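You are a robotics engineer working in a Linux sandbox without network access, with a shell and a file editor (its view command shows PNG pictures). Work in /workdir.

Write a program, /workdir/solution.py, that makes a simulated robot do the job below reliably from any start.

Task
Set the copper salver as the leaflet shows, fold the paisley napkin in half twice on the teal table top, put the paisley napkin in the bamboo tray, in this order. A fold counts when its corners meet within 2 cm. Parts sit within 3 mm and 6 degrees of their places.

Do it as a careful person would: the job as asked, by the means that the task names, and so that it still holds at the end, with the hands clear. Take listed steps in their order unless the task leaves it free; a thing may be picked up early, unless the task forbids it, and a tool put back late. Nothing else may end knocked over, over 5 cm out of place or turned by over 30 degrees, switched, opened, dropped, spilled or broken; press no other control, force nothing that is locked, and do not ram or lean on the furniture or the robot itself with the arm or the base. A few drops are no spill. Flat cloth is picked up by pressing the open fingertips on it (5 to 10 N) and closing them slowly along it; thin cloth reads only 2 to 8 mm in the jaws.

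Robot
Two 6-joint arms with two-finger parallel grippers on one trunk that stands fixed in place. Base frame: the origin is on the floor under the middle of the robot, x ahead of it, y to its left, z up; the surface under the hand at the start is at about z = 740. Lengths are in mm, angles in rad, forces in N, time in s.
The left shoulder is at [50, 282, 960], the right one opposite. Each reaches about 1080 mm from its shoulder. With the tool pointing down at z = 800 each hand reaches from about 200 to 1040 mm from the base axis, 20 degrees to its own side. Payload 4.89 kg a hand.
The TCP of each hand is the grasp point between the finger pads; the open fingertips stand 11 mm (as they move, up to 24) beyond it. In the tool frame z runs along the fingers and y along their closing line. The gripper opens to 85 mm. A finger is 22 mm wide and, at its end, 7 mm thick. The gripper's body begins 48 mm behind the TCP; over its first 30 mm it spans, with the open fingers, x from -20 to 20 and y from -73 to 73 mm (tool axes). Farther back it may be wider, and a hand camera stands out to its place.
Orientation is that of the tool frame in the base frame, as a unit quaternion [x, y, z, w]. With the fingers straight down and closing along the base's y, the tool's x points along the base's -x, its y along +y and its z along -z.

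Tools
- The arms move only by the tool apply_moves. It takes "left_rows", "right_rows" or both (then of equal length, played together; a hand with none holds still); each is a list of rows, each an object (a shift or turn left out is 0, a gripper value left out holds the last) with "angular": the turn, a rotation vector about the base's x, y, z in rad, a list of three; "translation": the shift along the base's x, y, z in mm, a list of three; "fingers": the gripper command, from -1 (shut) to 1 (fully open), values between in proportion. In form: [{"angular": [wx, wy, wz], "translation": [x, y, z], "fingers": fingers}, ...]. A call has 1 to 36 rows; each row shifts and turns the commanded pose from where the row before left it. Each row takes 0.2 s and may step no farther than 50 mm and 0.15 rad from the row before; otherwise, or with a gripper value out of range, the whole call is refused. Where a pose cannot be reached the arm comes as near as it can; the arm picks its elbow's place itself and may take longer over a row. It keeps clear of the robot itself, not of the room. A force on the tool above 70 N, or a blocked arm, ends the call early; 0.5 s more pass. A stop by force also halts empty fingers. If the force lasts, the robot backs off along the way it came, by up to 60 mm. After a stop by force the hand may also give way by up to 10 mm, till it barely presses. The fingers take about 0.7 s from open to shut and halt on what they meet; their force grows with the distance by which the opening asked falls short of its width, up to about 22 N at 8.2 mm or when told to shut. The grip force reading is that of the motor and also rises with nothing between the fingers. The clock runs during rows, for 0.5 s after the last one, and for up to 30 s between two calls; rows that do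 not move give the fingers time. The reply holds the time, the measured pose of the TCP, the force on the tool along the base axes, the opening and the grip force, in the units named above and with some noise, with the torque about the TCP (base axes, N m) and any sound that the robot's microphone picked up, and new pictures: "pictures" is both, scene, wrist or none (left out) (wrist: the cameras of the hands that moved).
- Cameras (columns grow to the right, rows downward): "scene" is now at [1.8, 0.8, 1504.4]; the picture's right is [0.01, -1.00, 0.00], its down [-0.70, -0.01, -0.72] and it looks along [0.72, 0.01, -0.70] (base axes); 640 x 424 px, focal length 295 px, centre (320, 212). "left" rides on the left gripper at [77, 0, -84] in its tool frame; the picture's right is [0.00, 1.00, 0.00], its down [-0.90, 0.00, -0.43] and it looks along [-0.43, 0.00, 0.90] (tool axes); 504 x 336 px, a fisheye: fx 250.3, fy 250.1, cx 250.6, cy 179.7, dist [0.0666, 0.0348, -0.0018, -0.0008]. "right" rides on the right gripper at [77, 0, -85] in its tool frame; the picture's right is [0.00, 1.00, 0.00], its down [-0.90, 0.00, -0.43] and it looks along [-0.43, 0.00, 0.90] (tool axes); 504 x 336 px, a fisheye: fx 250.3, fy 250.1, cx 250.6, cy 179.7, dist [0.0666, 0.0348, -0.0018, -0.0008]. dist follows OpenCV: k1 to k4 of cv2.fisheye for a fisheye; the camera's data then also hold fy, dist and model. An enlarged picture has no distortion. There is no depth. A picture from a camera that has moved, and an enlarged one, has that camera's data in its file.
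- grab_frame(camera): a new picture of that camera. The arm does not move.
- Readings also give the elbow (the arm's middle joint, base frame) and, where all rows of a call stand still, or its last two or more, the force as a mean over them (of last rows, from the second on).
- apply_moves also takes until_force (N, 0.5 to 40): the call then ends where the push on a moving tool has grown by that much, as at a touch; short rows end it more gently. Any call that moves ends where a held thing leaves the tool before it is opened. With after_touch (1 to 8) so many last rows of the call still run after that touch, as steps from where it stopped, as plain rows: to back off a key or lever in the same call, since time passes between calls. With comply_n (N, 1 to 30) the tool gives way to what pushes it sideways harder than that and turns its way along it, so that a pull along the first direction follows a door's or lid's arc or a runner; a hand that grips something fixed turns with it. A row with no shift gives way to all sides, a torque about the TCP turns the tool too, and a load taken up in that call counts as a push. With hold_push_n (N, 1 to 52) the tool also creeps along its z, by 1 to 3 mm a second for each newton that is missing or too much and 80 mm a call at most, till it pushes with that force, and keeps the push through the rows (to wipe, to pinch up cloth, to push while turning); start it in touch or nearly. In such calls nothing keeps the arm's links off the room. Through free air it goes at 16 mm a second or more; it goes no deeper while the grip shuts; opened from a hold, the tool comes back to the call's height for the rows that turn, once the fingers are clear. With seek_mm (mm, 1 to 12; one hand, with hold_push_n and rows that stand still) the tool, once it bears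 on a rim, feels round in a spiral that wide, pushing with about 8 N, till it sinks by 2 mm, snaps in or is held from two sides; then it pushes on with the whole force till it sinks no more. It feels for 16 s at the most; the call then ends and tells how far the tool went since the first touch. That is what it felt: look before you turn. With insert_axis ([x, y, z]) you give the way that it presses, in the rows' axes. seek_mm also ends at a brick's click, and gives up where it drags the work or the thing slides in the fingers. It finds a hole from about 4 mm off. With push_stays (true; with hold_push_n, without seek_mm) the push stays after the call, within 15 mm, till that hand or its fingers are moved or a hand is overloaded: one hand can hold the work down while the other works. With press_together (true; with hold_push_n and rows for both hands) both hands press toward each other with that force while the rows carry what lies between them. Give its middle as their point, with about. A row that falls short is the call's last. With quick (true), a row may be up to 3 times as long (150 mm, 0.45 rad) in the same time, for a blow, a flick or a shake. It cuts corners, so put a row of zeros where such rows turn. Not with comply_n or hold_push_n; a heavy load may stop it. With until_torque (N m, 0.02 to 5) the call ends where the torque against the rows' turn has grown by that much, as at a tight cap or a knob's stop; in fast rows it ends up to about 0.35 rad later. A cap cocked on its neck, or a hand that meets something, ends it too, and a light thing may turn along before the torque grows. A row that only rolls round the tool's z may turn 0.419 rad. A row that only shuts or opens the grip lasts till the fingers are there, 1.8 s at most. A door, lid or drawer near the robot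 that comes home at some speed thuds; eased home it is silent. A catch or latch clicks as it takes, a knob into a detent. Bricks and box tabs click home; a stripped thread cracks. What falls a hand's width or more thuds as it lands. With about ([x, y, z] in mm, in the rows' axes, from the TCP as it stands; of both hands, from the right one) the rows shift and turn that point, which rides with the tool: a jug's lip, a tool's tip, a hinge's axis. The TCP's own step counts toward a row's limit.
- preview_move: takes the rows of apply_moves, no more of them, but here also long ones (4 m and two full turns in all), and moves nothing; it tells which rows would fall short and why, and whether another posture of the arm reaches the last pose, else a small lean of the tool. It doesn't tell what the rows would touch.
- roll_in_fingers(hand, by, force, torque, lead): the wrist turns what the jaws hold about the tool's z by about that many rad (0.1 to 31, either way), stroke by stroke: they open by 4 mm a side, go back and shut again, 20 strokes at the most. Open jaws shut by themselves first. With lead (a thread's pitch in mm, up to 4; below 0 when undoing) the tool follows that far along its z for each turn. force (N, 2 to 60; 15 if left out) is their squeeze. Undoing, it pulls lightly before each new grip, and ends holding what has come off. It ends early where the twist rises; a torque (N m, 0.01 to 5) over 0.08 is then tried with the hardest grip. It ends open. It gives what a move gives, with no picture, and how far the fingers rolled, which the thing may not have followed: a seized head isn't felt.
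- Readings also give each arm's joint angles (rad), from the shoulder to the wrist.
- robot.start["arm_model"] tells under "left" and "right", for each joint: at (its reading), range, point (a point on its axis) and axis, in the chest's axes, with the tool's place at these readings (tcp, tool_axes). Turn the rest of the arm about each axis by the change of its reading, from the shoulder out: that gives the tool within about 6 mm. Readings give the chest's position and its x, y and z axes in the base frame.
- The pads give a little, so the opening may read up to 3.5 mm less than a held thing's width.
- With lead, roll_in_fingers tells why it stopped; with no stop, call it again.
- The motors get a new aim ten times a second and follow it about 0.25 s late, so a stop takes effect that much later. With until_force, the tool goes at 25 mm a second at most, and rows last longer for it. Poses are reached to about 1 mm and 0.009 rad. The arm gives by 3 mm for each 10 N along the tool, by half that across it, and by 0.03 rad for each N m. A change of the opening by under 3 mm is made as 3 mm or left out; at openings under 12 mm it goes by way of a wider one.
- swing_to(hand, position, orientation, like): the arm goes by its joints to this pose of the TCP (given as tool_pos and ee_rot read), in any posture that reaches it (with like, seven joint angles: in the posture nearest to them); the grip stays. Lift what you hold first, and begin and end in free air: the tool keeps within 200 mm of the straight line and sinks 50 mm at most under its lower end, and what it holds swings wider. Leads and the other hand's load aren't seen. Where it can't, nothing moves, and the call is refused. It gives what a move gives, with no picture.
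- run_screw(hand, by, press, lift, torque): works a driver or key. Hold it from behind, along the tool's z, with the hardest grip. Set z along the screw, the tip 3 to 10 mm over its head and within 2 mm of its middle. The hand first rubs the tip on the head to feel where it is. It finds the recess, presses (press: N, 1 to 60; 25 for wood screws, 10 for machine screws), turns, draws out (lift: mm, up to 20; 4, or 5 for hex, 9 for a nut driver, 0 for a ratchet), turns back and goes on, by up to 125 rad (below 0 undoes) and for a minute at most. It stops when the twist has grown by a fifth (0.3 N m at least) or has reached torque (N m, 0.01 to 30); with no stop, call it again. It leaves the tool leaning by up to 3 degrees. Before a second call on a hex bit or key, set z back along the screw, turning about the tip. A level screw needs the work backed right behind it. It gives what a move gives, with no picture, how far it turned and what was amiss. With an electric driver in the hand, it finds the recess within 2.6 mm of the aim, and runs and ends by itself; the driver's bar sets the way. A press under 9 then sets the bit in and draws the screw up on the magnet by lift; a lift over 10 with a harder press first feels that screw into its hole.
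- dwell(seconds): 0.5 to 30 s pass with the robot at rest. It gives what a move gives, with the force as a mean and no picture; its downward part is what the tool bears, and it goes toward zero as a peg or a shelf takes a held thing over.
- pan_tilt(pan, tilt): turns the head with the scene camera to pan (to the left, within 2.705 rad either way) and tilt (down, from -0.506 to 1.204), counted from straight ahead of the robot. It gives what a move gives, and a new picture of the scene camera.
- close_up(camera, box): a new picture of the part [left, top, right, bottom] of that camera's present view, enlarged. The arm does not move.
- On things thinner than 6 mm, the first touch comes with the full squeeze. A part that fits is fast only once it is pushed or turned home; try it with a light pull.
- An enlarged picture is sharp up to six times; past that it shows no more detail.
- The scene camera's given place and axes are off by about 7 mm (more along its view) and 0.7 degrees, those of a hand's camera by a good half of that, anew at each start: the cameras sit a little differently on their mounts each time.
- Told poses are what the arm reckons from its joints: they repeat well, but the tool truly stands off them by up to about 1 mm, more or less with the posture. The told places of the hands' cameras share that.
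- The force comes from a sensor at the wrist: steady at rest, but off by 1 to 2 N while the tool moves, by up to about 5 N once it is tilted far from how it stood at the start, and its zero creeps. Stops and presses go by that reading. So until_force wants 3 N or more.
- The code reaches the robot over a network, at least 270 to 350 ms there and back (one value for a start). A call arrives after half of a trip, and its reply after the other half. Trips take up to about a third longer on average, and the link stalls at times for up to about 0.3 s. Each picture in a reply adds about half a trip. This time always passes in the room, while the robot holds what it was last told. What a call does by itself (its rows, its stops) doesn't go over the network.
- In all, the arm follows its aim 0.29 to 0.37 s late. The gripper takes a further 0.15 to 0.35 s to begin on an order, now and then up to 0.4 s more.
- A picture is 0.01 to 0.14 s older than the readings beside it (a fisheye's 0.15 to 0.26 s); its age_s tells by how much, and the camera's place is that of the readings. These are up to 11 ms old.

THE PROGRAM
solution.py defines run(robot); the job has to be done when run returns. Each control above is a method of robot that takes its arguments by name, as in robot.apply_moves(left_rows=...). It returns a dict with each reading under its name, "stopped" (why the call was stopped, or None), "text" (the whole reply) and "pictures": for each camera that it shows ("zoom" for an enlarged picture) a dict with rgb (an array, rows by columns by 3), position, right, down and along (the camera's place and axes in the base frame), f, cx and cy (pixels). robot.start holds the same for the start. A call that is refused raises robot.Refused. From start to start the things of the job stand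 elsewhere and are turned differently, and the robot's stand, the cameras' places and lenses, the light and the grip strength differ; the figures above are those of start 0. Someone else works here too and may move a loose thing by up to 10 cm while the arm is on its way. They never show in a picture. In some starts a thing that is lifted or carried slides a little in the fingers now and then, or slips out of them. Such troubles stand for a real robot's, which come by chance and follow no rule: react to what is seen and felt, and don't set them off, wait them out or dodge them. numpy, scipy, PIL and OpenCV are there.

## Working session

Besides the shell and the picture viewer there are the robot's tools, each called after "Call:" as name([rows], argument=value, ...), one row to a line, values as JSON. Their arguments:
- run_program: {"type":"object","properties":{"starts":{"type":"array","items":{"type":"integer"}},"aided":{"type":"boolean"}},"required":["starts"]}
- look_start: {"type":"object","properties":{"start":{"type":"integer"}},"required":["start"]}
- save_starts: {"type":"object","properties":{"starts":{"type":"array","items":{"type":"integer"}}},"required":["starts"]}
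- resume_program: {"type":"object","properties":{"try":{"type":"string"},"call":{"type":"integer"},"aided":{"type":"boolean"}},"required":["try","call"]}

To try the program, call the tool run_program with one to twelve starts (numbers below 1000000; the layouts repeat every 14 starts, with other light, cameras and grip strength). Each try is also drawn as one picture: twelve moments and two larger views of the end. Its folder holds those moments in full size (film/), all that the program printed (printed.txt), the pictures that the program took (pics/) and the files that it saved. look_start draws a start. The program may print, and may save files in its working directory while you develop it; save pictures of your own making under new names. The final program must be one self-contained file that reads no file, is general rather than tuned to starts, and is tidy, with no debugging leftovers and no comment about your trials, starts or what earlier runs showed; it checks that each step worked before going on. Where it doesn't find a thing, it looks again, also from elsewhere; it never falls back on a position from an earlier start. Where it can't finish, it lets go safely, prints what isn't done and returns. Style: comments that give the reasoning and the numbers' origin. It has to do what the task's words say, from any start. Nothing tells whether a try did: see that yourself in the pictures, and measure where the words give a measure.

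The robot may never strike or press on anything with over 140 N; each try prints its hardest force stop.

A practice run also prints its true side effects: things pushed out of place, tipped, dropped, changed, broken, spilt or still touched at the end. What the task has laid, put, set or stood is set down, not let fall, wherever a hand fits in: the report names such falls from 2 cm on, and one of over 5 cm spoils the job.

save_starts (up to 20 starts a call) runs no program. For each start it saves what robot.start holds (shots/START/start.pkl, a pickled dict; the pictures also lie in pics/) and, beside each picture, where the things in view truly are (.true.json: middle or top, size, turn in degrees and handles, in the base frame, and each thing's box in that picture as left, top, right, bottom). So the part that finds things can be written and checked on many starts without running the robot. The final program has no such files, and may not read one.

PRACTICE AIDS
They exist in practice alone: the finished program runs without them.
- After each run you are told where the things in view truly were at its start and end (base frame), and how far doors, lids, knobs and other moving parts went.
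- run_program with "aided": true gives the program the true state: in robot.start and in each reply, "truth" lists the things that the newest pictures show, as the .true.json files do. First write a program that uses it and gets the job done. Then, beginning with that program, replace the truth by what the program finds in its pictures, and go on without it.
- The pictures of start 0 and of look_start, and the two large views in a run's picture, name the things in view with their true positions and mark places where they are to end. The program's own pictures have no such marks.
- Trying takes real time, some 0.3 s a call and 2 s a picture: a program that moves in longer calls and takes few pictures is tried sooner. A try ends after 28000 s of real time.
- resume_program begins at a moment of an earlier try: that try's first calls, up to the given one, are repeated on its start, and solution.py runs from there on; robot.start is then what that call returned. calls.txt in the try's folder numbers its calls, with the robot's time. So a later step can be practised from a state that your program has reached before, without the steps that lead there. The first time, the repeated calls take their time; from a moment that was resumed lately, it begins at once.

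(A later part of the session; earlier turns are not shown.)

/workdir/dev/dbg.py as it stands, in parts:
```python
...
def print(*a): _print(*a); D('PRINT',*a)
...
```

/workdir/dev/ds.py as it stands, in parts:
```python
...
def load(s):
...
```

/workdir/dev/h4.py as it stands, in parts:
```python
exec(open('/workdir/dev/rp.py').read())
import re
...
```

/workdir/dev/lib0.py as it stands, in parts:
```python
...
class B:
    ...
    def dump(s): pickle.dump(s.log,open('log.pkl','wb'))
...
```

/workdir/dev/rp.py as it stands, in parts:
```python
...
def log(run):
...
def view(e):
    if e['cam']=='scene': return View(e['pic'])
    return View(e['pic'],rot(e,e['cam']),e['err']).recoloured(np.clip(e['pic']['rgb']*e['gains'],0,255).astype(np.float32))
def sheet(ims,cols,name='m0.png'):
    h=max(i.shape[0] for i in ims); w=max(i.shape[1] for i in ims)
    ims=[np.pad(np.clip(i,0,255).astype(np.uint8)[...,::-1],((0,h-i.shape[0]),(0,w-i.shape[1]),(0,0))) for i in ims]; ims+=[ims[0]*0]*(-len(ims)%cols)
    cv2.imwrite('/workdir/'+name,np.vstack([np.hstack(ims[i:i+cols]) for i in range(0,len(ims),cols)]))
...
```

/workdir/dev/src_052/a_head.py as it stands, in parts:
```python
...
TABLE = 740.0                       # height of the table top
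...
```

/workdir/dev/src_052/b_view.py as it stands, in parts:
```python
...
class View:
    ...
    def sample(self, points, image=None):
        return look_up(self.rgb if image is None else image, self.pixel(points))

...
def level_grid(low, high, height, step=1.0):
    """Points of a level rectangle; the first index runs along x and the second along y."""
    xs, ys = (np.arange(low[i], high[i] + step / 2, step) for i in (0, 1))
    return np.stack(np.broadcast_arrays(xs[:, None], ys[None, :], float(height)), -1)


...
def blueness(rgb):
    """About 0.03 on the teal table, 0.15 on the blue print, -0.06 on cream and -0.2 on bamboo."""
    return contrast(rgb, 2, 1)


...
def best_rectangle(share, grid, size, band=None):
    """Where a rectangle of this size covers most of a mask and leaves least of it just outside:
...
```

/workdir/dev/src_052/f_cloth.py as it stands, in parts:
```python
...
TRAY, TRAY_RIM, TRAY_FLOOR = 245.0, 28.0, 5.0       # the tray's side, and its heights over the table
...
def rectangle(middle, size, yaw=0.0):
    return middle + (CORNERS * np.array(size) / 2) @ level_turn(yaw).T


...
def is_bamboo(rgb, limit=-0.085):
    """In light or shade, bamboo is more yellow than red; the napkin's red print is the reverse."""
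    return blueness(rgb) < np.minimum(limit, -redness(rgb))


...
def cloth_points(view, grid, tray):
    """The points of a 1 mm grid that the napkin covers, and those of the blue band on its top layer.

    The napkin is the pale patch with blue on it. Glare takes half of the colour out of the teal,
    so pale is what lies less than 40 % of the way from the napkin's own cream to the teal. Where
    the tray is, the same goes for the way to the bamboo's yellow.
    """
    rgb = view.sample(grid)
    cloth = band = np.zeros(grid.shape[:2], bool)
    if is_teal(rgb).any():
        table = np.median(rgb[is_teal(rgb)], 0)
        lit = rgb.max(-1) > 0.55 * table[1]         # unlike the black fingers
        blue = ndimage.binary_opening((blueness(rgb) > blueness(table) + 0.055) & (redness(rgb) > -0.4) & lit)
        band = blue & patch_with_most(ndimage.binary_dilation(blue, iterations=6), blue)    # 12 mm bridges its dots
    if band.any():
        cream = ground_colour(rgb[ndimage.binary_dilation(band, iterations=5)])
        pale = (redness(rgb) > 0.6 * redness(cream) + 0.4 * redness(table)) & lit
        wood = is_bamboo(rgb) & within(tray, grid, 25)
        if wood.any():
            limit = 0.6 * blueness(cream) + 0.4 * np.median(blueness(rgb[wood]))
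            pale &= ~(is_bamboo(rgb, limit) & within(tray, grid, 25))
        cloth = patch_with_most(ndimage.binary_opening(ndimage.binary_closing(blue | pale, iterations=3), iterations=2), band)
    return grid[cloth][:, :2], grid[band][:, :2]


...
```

```bash
cd /workdir; cat src/b_view.py src/d_rig.py
```

```text
# ---------------------------------------------------------------- pictures

class View:
    """A picture with its camera; it maps between pixels and the base frame."""

    def __init__(self, picture, tool=np.eye(3), error=np.zeros(6)):
        self.rgb = picture["rgb"]
        self.focal = np.array([picture["f"], picture.get("fy", picture["f"])])
        self.centre = np.array([picture["cx"], picture["cy"]], float)
        self.bend = [*picture["dist"][::-1], 1] if picture.get("dist") is not None else None
        self.tool = tool
        self.told = (np.array(picture["position"], float),
                     np.array([picture["right"], picture["down"], picture["along"]], float))
        self.correct(error)
        self._edges = {}

    def correct(self, error):
        """Apply the mounting error: a shift and a turn, both in the tool's axes."""
        self.eye = self.told[0] + self.tool @ error[:3]
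        self.axes = self.told[1] @ turn(self.tool @ error[3:]).T

    def pixel(self, points):
        local = (points - self.eye) @ self.axes.T
        if self.bend is None:
            return self.centre + self.focal * local[..., :2] / np.maximum(local[..., 2:], 1e-3)
        radius = length(local[..., :2]) + 1e-9
        angle = np.arctan2(radius, local[..., 2])
        scale = angle * np.polyval(self.bend, angle ** 2) / radius
        return self.centre + self.focal * local[..., :2] * scale[..., None]

    def point(self, pixels, height):
        """Where the rays through these pixels meet a level plane."""
        flat = (pixels - self.centre) / self.focal
        depth = np.ones_like(flat[..., :1])
        if self.bend is not None:
            radius = length(flat)[..., None] + 1e-9
            angle = radius
            for _ in range(15):
                angle = (angle + radius / np.polyval(self.bend, angle ** 2)) / 2
            depth = radius / np.tan(angle)
        ray = np.concatenate([flat, depth], -1) @ self.axes
        return self.eye + ray * (height - self.eye[2]) / ray[..., 2:]

    def shows(self, points, margin=2):
        pixels = self.pixel(points)
        size = np.array(self.rgb.shape[1::-1])
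        return ((pixels > margin) & (pixels < size - 1 - margin)).all(-1)

    def sample(self, points, image=None):
        return look_up(self.rgb if image is None else image, self.pixel(points))

    def recoloured(self, image):
        """The same view with another image in place of the picture."""
        other = copy.copy(self)
        other.rgb, other._edges = image, {}
        return other

    def edges(self, near, blur):
        """The picture's edge field, blurred by so many mm at the distance of a point."""
        sigma = max(0.7, round(blur * self.focal[0] / length(near - self.eye) * 4) / 4)
        if sigma not in self._edges:
            self._edges[sigma] = edge_field(self.rgb, sigma)
        return self._edges[sigma]


def look_up(image, pixels):
    """Bilinear values of an image at pixels of any shape; zero outside it."""
    count = pixels.size // 2
    grid = np.zeros((-(-count // 1024) * 1024, 2), np.float32)      # remap wants a 2-D map
    grid[:count] = np.clip(pixels.reshape(-1, 2), -9, 9999)
    values = cv2.remap(image, grid.reshape(-1, 1024, 2), None, cv2.INTER_LINEAR)
    values = values.reshape(len(grid), -1)[:count].astype(np.float32)
    return values.reshape(pixels.shape[:-1] + image.shape[2:])


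def level_grid(low, high, height, step=1.0):
    """Points of a level rectangle; the first index runs along x and the second along y."""
    xs, ys = (np.arange(low[i], high[i] + step / 2, step) for i in (0, 1))
    return np.stack(np.broadcast_arrays(xs[:, None], ys[None, :], float(height)), -1)


def edge_field(rgb, sigma):
    """Colour edges as (cos 2a, sin 2a) of their normal a, near 1 long on a clear edge.

    The doubled angle ignores which side is brighter, and dividing by the contrast round
    about makes teal on teal count as much as white on black. The floor in the divisor,
    a step of about 3 % in brightness, keeps the grain from counting.
    """
    image = cv2.GaussianBlur(np.log(rgb.astype(np.float32) + 20), (0, 0), sigma)
    across, down = (cv2.Sobel(image, -1, *order) * (sigma / 8) for order in ((1, 0), (0, 1)))
    xx, yy, xy = (across ** 2).sum(-1), (down ** 2).sum(-1), (across * down).sum(-1)
    size = np.sqrt(xx + yy) + 1e-6
    standing_out = size / (cv2.GaussianBlur(size, (0, 0), 3 * sigma) + 0.006)
    weight = np.tanh(np.maximum(standing_out - 0.6, 0))
    return np.dstack([xx - yy, 2 * xy]) * (weight / size ** 2)[..., None]


def contrast(rgb, first, second):
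    """How much one colour channel outweighs another, whatever the brightness."""
    first, second = (np.asarray(rgb, np.float32)[..., channel] for channel in (first, second))
    return (first - second) / (first + second + 10)


def coolness(rgb):
    """About +0.25 on the teal table, 0 on grey and white, below -0.3 on gold and copper."""
    return contrast(rgb, 2, 0)


def redness(rgb):
    """About -0.25 on the teal table, 0 on cream and on the floor, over 0.3 on red and copper."""
    return contrast(rgb, 0, 1)


def blueness(rgb):
    """About 0.03 on the teal table, 0.15 on the blue print, -0.06 on cream and -0.2 on bamboo."""
    return contrast(rgb, 2, 1)


def is_teal(rgb):
    """Teal has as much green in it as blue; the napkin's blue has far less."""
    return (coolness(rgb) > 0.1) & (rgb[..., 1] > 0.6 * rgb[..., 2] + 0.4 * rgb[..., 0])


def ground_colour(rgb):
    """The colour that a print is made on: that of the lightest fifth."""
    return np.median(rgb[rgb[..., 1] >= np.percentile(rgb[..., 1], 80)], 0)


class Outline:
    """The visible edges of a thing, as points with their tangents in its own frame."""

    def __init__(self, circles=(), lines=()):
        """Circles are (x, y, z, radius, side); side +1 or -1 keeps only the half towards or
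        away from the camera, for an edge that the thing itself hides elsewhere."""
        rows = []
        for x, y, z, radius, side in circles:
            for c, s in heading(np.linspace(0, 2 * np.pi, 24 + int(radius), endpoint=False)):
                rows.append([x + radius * c, y + radius * s, z, -s, c, 0, side * c, side * s, 0])
        for start, end in np.array(lines, float).reshape(-1, 2, 3):
            for point in np.linspace(start, end, 2 + int(length(end - start) / 4)):
                rows.append([*point, *unit(end - start), 0, 0, 0])
        self.points, self.tangents, self.facing = np.split(np.array(rows), 3, axis=1)

    def match(self, views, places, turns, blur):
        """For each pose, how well the outline lies on the pictures' edges (0 to about 1)."""
        back = np.swapaxes(turns, -1, -2)
        points = places[:, None] + self.points @ back
        total = 0
        for view in views:
            pixels = view.pixel(points)
            du, dv = np.moveaxis(unit(view.pixel(points + 0.1 * self.tangents @ back) - pixels + 1e-9), -1, 0)
            field = look_up(view.edges(places.mean(0), blur), pixels)
            along = field[..., 0] * (dv * dv - du * du) - field[..., 1] * 2 * du * dv
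            seen = ((self.facing @ back) * (view.eye - points)).sum(-1) >= 0
            total = total + (along * seen).sum(-1) / np.maximum(seen.sum(-1), 0.7 * seen.shape[-1])
        return total / len(views)

    def fit(self, views, place, rotation, freedoms, grain=1.0, keep=4):
        """Search round a pose for the best match; the freedoms come from shift and pivot.
        The best few poses of the full lattice, whose step is about grain mm, are each refined
        by a pattern search, since rims give side peaks one wall thickness apart."""
        ways, halves, step, costs = (np.array(column, float) for column in zip(*freedoms))

        def poses(amounts):
            moves = amounts @ ways
            return place + moves[:, :3], turn(moves[:, 3:]) @ rotation

        def scores(amounts, blur):
            matches = [self.match(views, *poses(chunk), blur)
                       for chunk in np.array_split(amounts, 1 + len(amounts) // 1000)]
            return np.concatenate(matches) - abs(amounts) @ costs

        axes = list(map(steps, halves, step))
        amounts = lattice(*axes)
        coarse = scores(amounts, 0.7 * grain).reshape([len(axis) for axis in axes])
        peaks = np.where(coarse == ndimage.maximum_filter(coarse, 3), coarse, -1).ravel()
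        pattern = lattice(*[[0, -1, 1]] * len(step)) * step
        best = (-1, None)
        for amount in amounts[np.argsort(-peaks)[:keep]]:
            for fineness in (0.5 * grain, 0.3, 0.1):
                for _ in range(12):
                    nearby = amount + pattern * fineness / grain
                    tried = scores(nearby, max(fineness, 0.3))
                    amount = nearby[tried.argmax()]
                    if tried.argmax() == 0:
                        break
            best = max(best, (tried.max(), amount), key=lambda pair: pair[0])
        places, turns = poses(best[1][None])
        return float(self.match(views, places, turns, 0.3)[0]), places[0], turns[0]


def shift(direction, half, step=1.0, cost=0.0):
    """A freedom to move by up to half mm either way; cost is the score it forfeits per mm."""
    return (*direction, 0, 0, 0), half, step, cost


def pivot(axis, half, step, cost=0.0):
    """The same for a turn, in rad."""
    return (0, 0, 0, *axis), half, step, cost


def best_rectangle(share, grid, size, band=None):
    """Where a rectangle of this size covers most of a mask and leaves least of it just outside:
    score (1 at best), middle and yaw. With a band, only so broad a frame of it counts."""
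    step = grid[1, 0, 0] - grid[0, 0, 0]
    axis = steps(length(np.array(size)) / 2 + 25, step)
    spots = lattice(axis, axis)
    best = (-1, None, None)
    for yaw in np.radians(np.arange(-45, 45, 3)):
        beyond = (abs(spots @ level_turn(yaw)) - np.array(size) / 2).max(-1)
        inside, outside = (beyond < 0) & (beyond > -(band or 1e9)), (beyond > 4) & (beyond < 22)
        kernel = (inside / inside.sum() - outside / outside.sum()).reshape(len(axis), -1)
        score = cv2.filter2D(share.astype(np.float32), -1, kernel, borderType=cv2.BORDER_CONSTANT)
        peak = np.unravel_index(score.argmax(), score.shape)
        best = max(best, (float(score[peak]), grid[peak][:2], yaw), key=lambda one: one[0])
    return best


def mounting_error(views, middle, half):
    """The hand camera's error on its mount, from several views of the flat napkin.

    Patches of the print are matched between the views; the error is that shift and turn
    of the camera for which all rays to one patch meet in one point of the table.
    """
    grid = level_grid(middle - half, middle + half, TABLE + 1, 0.5)
    flats = []
    for view in views:
        grey = cv2.GaussianBlur(view.sample(grid).mean(-1), (0, 0), 1.5)
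        flats.append(grey / (cv2.GaussianBlur(grey, (0, 0), 15) + 5))
    patch, roam = 24, 50            # half a 24 mm patch, sought within 25 mm (in half mm)
    reach = patch + roam
    inner = np.zeros(grid.shape[:2], np.uint8)
    inner[reach:-reach, reach:-reach] = 1
    corners = cv2.goodFeaturesToTrack(flats[0], 120, 0.05, 16, mask=inner)
    found = []
    for number, (col, row) in enumerate([] if corners is None else corners[:, 0].astype(int)):
        wanted = flats[0][row - patch:row + patch + 1, col - patch:col + patch + 1]
        for index, (view, flat) in enumerate(zip(views, flats)):
            likeness = cv2.matchTemplate(flat[row - reach:row + reach + 1, col - reach:col + reach + 1],
                                         wanted, cv2.TM_CCOEFF_NORMED)
            i, j = np.unravel_index(likeness.argmax(), likeness.shape)
            if likeness[i, j] > 0.88 and 0 < i < 2 * roam and 0 < j < 2 * roam:
                offset = [k - roam + (a - c) / (2 * (a - 2 * b + c) - 1e-9) for k, (a, b, c)
                          in ((i, likeness[i - 1:i + 2, j]), (j, likeness[i, j - 1:j + 2]))]
                found.append([index, number, *view.pixel(grid[row, col] + at(offset, 0) / 2)])
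    found = np.array(found).reshape(-1, 4)
    which, patches = found[:, :2].astype(int).T
    if np.bincount(which, minlength=len(views)).min() < 10:
        raise Trouble("too little of the napkin's print was seen to calibrate a hand camera")

    def misses(error):
        points = np.zeros((len(found), 2))
        for index, view in enumerate(views):
            view.correct(error)
            points[which == index] = view.point(found[which == index, 2:], TABLE + 1)[:, :2]
        means = np.stack([np.bincount(patches, column) for column in points.T], -1)
        return (points - means[patches] / np.bincount(patches)[patches, None]).ravel()

    result = least_squares(misses, np.zeros(6), loss="soft_l1", f_scale=0.3,
                           x_scale=[1, 1, 1, 0.005, 0.005, 0.005])
    # The mounts are told to within some 4 mm and half a degree; far more is a false fit.
    if np.median(abs(result.fun)) > 0.5 or length(result.x[:3]) > 16 or length(result.x[3:]) > 0.04:
        raise Trouble("the views of the napkin do not agree")
    return result.x


# ---------------------------------------------------------------- the robot

SIDE = {"left": 1, "right": -1}
OPEN = 85.0
CLEAR = TABLE + 140         # TCP height from which the fingertips pass 20 mm over a seated glass
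CAMERA = np.array([77.0, 0.0, -84.0])       # a hand camera's place in the tool frame
CREAM = np.array([1.055, 1.0, 0.905])       # the napkin's ground colour, averaged over many cameras
STILL = {"translation": [0, 0, 0]}


def arm_plane(hand, place, rotation):
    """Bearing of the plane in which the arm bends, and the wrist's place in that plane.

    The numbers are those of robot.start["arm_model"]: the arm turns about an upright axis at
    (60, +-420), its shoulder is 960 up, and the wrist, 242 behind the TCP, is 134 to the side.
    """
    wrist = place - 242 * rotation[..., 2] - np.array([60, 420 * SIDE[hand], 960])
    spread = np.maximum(length(wrist[..., :2]), 135)
    angle = bearing(wrist) + SIDE[hand] * np.arcsin(134 / spread)
    return angle, np.stack([np.sqrt(spread ** 2 - 134 ** 2), wrist[..., 2]], -1)


def roll_of(hand, place, rotation):
    """The wrist's roll: the tool's yaw, counted from the arm's plane."""
    x, z = -rotation[..., 0], -rotation[..., 2]
    level = x[..., :2] - z[..., :2] * (x[..., 2] / (1 + z[..., 2]))[..., None]     # lean taken out
    return wrapped(bearing(level) - arm_plane(hand, place, rotation)[0])


def reachable(hand, place, rotation):
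    """Upper arm and forearm make 817 mm, and a last link of 100 mm stands square to the tool.
    12 mm of the stretch and 0.2 rad of the roll's 3.05 are kept in reserve."""
    angle, wrist = arm_plane(hand, place, rotation)
    outward = (rotation[..., :2, 2] * heading(angle)).sum(-1)
    link = unit(np.stack(np.broadcast_arrays(-rotation[..., 2, 2], outward), -1))
    return (length(wrist - 100 * link) < 805) & (abs(roll_of(hand, place, rotation)) < 2.85)


def within_reach(hand, place, rotation):
    """The place, drawn level towards the arm as far as is needed to reach it."""
    inward = at(unit(np.array([60, 420 * SIDE[hand]]) - place[:2]), 0)
    places = place + np.arange(0, 400, 5)[:, None] * inward
    return places[reachable(hand, places, rotation).argmax()]


def parked(hand):
    """In front of the table and to the side, where the arm hides nothing from the other cameras."""
    return np.array([480.0, 520 * SIDE[hand], 1000]), pointing_down()


def fingertip(width):
    """How far the fingertips stand beyond the TCP; they swing on an arc (measured by touch)."""
    return float(np.interp(width, [0, 30, 40, 50, 60, 72, 85], [25, 24.5, 23.5, 22, 20.5, 17, 11]))


def gripper_points(width):
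    """Points on the outside of the gripper, in the tool frame: pads, links, body and camera."""
    half, tip = width / 2, fingertip(width)
    rows = [(11, half, tip), (11, half + 8, tip), (11, half + 11, tip - 20), (14, half + 20, tip - 36),
            (18, half + 30, tip - 50), (20, max(half + 30, 62), -48), (20, 74, -62), (38, 0, -62)]
    points = [(x * i, y * j, z) for x, y, z in rows for i in (-1, 0, 1) for j in (-1, 1)]
    points += [(x, y, z) for x, z in ((60, -64), (80, -64), (102, -76), (-58, -70)) for y in (-25, 0, 25)]
    return np.array(points, float)


class Rig:
    """The robot's controls, in terms of poses to go to and places to look at."""

    def __init__(self, robot):
        self.robot = robot
        self.now = robot.start
        self.error = {hand: np.zeros(6) for hand in SIDE}
        self.gains = {hand: np.ones(3) for hand in SIDE}
        self.mount = {hand: (robot.start["pictures"][hand], self.place(hand), self.rotation(hand))
                      for hand in SIDE}

    def place(self, hand):
        return np.array(self.now[hand + "_tool_pos"], float)

    def rotation(self, hand):
        return Rotation.from_quat(self.now[hand + "_ee_rot"]).as_matrix()

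    def width(self, hand):
        return self.now[hand + "_width"]

    def play(self, rows, **options):
        """Play rows for one hand or both, 36 to a call; returns why they were stopped, if so."""
        count = max(map(len, rows.values()))
        rows = {hand + "_rows": own + [STILL] * (count - len(own)) for hand, own in rows.items()}
        for first in range(0, count, 36):
            try:
                self.now = self.robot.apply_moves(**{name: own[first:first + 36] for name, own in rows.items()},
                                                  **options)
            except self.robot.Refused as reason:
                raise Trouble(f"a move was refused: {reason}")
            if self.now["stopped"]:
                break
        return self.now["stopped"]

    def legs(self, hand, poses):
        """From the present pose through the given (place, rotation) ones, each as place, lean and
        yaw; None keeps a value. The yaw is counted so that the wrist stays within its range."""
        place, rotation = self.place(hand), self.rotation(hand)
        legs = []
        for new_place, new_rotation in [(None, None), *poses]:
            place = place if new_place is None else np.array(new_place, float)
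            rotation = rotation if new_rotation is None else new_rotation
            yaw = arm_plane(hand, place, rotation)[0] + roll_of(hand, place, rotation)
            legs.append([*place, *lean_of(-rotation[:, 2]), yaw])
        return np.array(legs)

    def move(self, ways, step=40.0, width=None, strict=True):
        """Take each hand named in ways through its poses, both in step, at most so many mm a row.
        Says whether they got there; if strict, a stop or an end off the mark is Trouble."""
        legs = {hand: self.legs(hand, poses) for hand, poses in ways.items()}
        changes = [np.diff(own, axis=0) for own in legs.values()]
        needs = [np.maximum(length(one[:, :3]) / step, (length(one[:, 3:6]) + abs(one[:, 6])) / 0.14) for one in changes]
        counts = np.ceil(np.max(needs, 0) + 1e-6).astype(int)
        rows = {}
        for hand, own in legs.items():
            track = np.vstack([own[:1]] + [np.linspace(a, b, n + 1)[1:] for a, b, n in zip(own, own[1:], counts)])
            turns = [turn(one[3:6]) @ pointing_down(one[6]) for one in track]
            rows[hand] = [{"translation": offset.tolist(), "angular": turn_between(a, b).tolist()}
                          for offset, a, b in zip(np.diff(track[:, :3], axis=0), turns, turns[1:])] + [STILL]
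            if width is not None:
                rows[hand][0]["fingers"] = width / OPEN * 2 - 1
        problem = self.play(rows)
        for hand, own in legs.items():
            miss = self.legs(hand, [])[0] - own[-1]
            if not problem and (length(miss[:3]) > 5 or length(miss[3:]) > 0.06):
                problem = f"the {hand} hand ended {length(miss[:3]):.0f} mm off its aim"
        if problem and (strict or self.now["stopped"]):
            raise (Lost if "left the tool" in problem else Trouble)(problem)
        return not problem

    def go(self, hand, place=None, rotation=None, **options):
        return self.move({hand: [(place, rotation)]}, **options)

    def travel(self, aims, width=None):
        """Empty hands to these (place, rotation) poses, by way of a height clear of everything."""
        for strict in (False, True):    # a pose on the way may be out of reach and leave the end short
            ways = {}
            for hand, (place, rotation) in aims.items():
                here = self.place(hand)
                above = within_reach(hand, at(here, max(here[2], CLEAR)), self.rotation(hand))
                ways[hand] = [(above, None), (at(place, max(place[2], CLEAR)), rotation), (place, None)]
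            if self.move(ways, width=width, strict=strict):
                return

    def sink(self, hand, depth, step, force):
        """Straight down, ending at a touch; says whether something ended it early."""
        count = max(1, int(np.ceil(depth / step)))
        return bool(self.play({hand: [{"translation": [0, 0, -depth / count]}] * count}, until_force=force))

    def jaws(self, hands, width):
        """The fingers need up to 0.75 s to begin and 0.7 s for their whole stroke."""
        self.play({hand: [{"fingers": min(width / OPEN * 2 - 1, 1)}] + [STILL] * 3 for hand in hands})

    def park(self, hands=tuple(SIDE)):
        self.travel({hand: parked(hand) for hand in hands})

    def look(self, hand):
        return self.view_of(hand, self.robot.grab_frame(camera=hand)["pictures"][hand])

    def view_of(self, hand, picture):
        balanced = np.clip(picture["rgb"] * self.gains[hand], 0, 255).astype(np.float32)
        return View(picture, self.rotation(hand), self.error[hand]).recoloured(balanced)

    def look_closely(self, hand, place, radius):
        """An enlarged picture of a ball of this radius, from a hand's camera."""
        picture, old_place, old_rotation = self.mount[hand]
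        back = old_rotation @ self.rotation(hand).T         # the camera rides on the tool
        view = View(picture, old_rotation, self.error[hand])
        spot = old_place + back @ (place - self.place(hand))
        size = np.array(view.rgb.shape[1::-1])
        half = np.clip(view.focal[0] * radius / length(spot - view.eye), 42, size.min() / 2)
        middle = np.clip(view.pixel(spot), half, size - half)
        box = [int(edge) for edge in (*(middle - half), *(middle + half))]
        return self.view_of(hand, self.robot.close_up(camera=hand, box=box)["pictures"]["zoom"])

    def calibrate(self, hand, middle):
        """Find a hand camera's mounting error and its colour cast over the napkin's print.

        The error is some 4 mm, more than the rings' play. To tell a shift from a turn the same
        patch must be seen in different parts of the picture, from different heights and yaws.
        """
        views = []
        for yaw, height, ahead, aside in ((0, 170, -20, 0), (0, 150, -10, -100), (0, 150, 50, 0),
                                          (0, 150, -10, 100), (0, 260, -60, 0), (0, 100, -10, 0),
                                          (1.3, 130, -10, 0), (2.5, 140, -10, 0)):
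            yaw *= -SIDE[hand]
            place = at(middle + ahead * heading(yaw) + aside * heading(yaw + np.pi / 2), TABLE + height)
            self.go(hand, within_reach(hand, place, pointing_down(yaw)), pointing_down(yaw), width=OPEN)
            views.append(self.look(hand))
        self.error[hand] = mounting_error(views, middle, 110)
        cream = ground_colour(views[0].sample(level_grid(middle - 50, middle + 50, TABLE)))
        self.gains[hand] = self.gains[hand] * CREAM * cream[1] / cream
```

```bash
cd /workdir; cat > dev/g8.py <<'E'
exec(open('/workdir/dev/rp.py').read())
import sys
out=[]
for run in sorted(glob.glob('/workdir/runs/052_*'))+sorted(glob.glob('/workdir/runs/049_*'))+sorted(glob.glob('/workdir/runs/051_*'))+sorted(glob.glob('/workdir/runs/042_*')):
    try:
        L=log(run); e=[e for e in L if e['tag'].endswith('measure')][-1]; v=view(e)
        e2=[e for e in L if e['tag'].endswith('measure_tray')][-1]; c=np.array(eval([l for l in open(run+'/dbg.txt') if l.startswith('tray')][-1].split()[1]),float)
        g=level_grid(c-300,c+300,TABLE+TRAY_RIM,3); _,c,yaw=best_rectangle(is_bamboo(view(e2).sample(g)),g,(TRAY,TRAY),25)
        out.append((os.path.basename(run),v,c,yaw))
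    except Exception as ex: print(run,ex)
res=[]
for name,v,c,yaw in out:
    g=level_grid(np.round(c)-170,np.round(c)+170,742); res.append((name,v.sample(g),g,c,yaw))
pickle.dump(res,open('/workdir/dev/tray2.pkl','wb')); print(len(res))
E
python3 dev/g8.py
cat > dev/g9.py <<'E'
exec(open('/workdir/dev/rp.py').read())
res=pickle.load(open('/workdir/dev/tray2.pkl','rb'))
ims=[]
for name,rgb,g,c,yaw in res[:12]:
    b=ndimage.gaussian_filter(blueness(rgb),1)
    im=cv2.applyColorMap(np.clip((b+0.2)/0.2*255,0,255).astype(np.uint8),cv2.COLORMAP_JET)[...,::-1]
    im=im[::-1,::-1].copy(); cv2.putText(im,name[-9:],(3,14),0,.5,(0,0,0),1); ims.append(im)
sheet(ims,4)
E
python3 dev/g9.py
```

```text
37
```

View /workdir/m0.png

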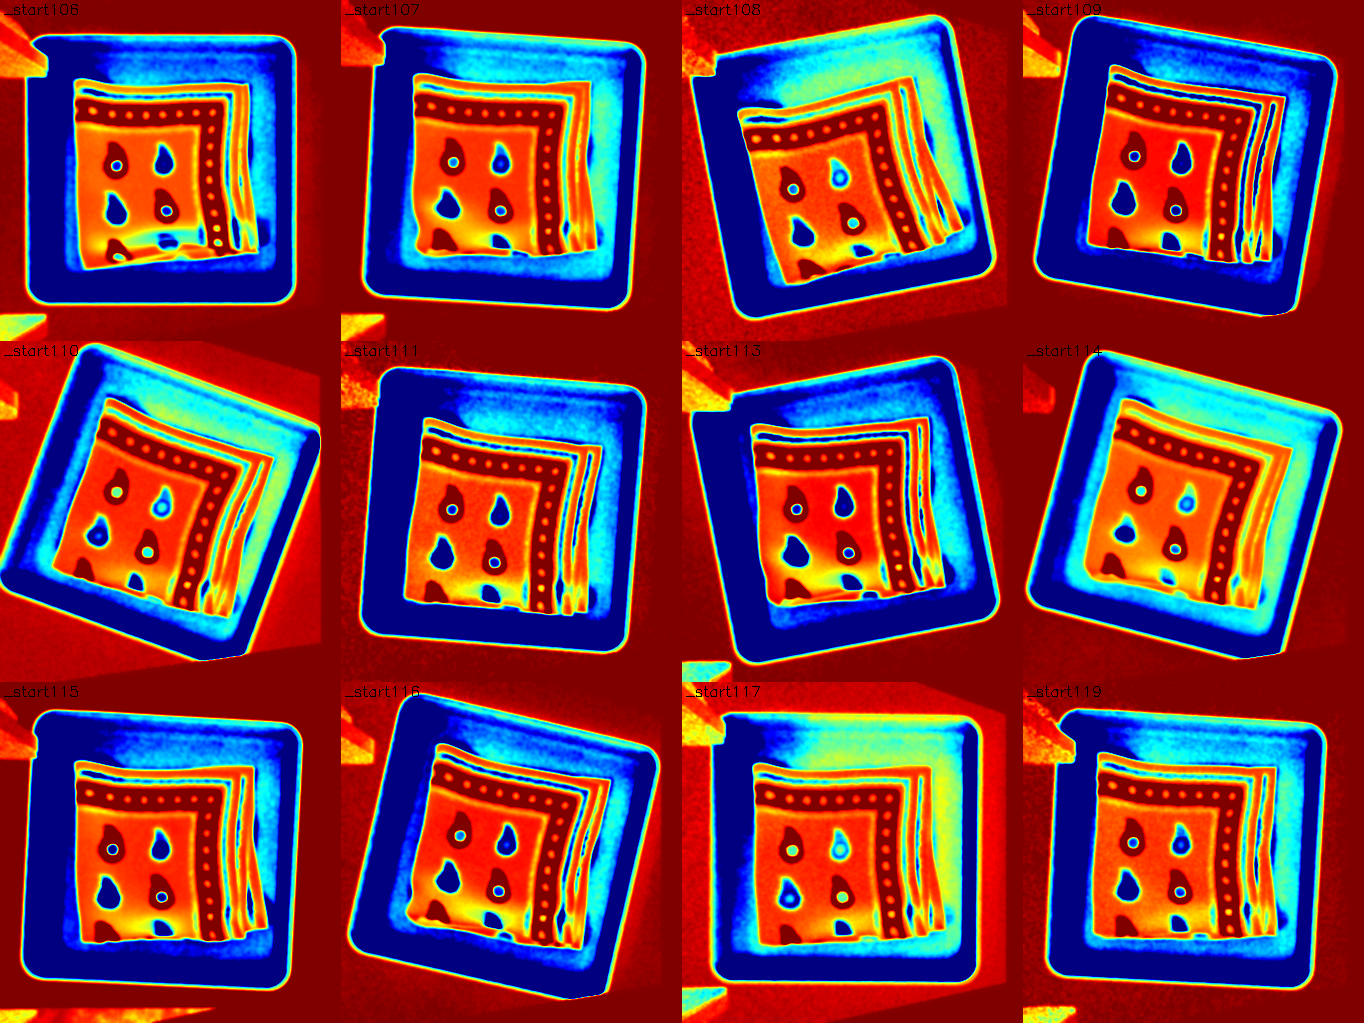

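```bash
cd /workdir; python3 - <<'E'
import re
p='src/f_cloth.py'; s=open(p).read()
s=s.replace("""    the tray is, the same goes for the way to the bamboo's yellow.
""","""    the tray is, it must also be nearer to the cream than to the palest tenth of the bamboo.
""")
s=s.replace("limit = 0.6 * blueness(cream) + 0.4 * np.median(blueness(rgb[wood]))","limit = (blueness(cream) + np.percentile(blueness(rgb[wood]), 90)) / 2")
open(p,'w').write(s)
E
cat > dev/g10.py <<'E'
exec(open('/workdir/dev/rp.py').read())
res=pickle.load(open('/workdir/dev/tray2.pkl','rb'))
class V:
    def __init__(s,r): s.r=r
    def sample(s,g): return s.r
ims=[]
for name,rgb,g,c,yaw in res:
    P,B=cloth_points(V(rgb),g,rectangle(c,(TRAY,TRAY),yaw))
    im=rgb.astype(np.uint8); m=np.zeros(g.shape[:2],np.uint8); k=np.round(P-g[0,0,:2]).astype(int); m[k[:,0],k[:,1]]=1
    im[(m>0)&~ndimage.binary_erosion(m,iterations=2)]=(255,0,255); im=im[::-1,::-1][40:-40,40:-40].copy(); im=cv2.resize(im,None,fx=.75,fy=.75,interpolation=cv2.INTER_AREA); cv2.putText(im,name,(3,14),0,.4,(0,0,0),1); ims.append(im)
sheet(ims,8)
E
python3 dev/g10.py
```

```text
(no output)
```

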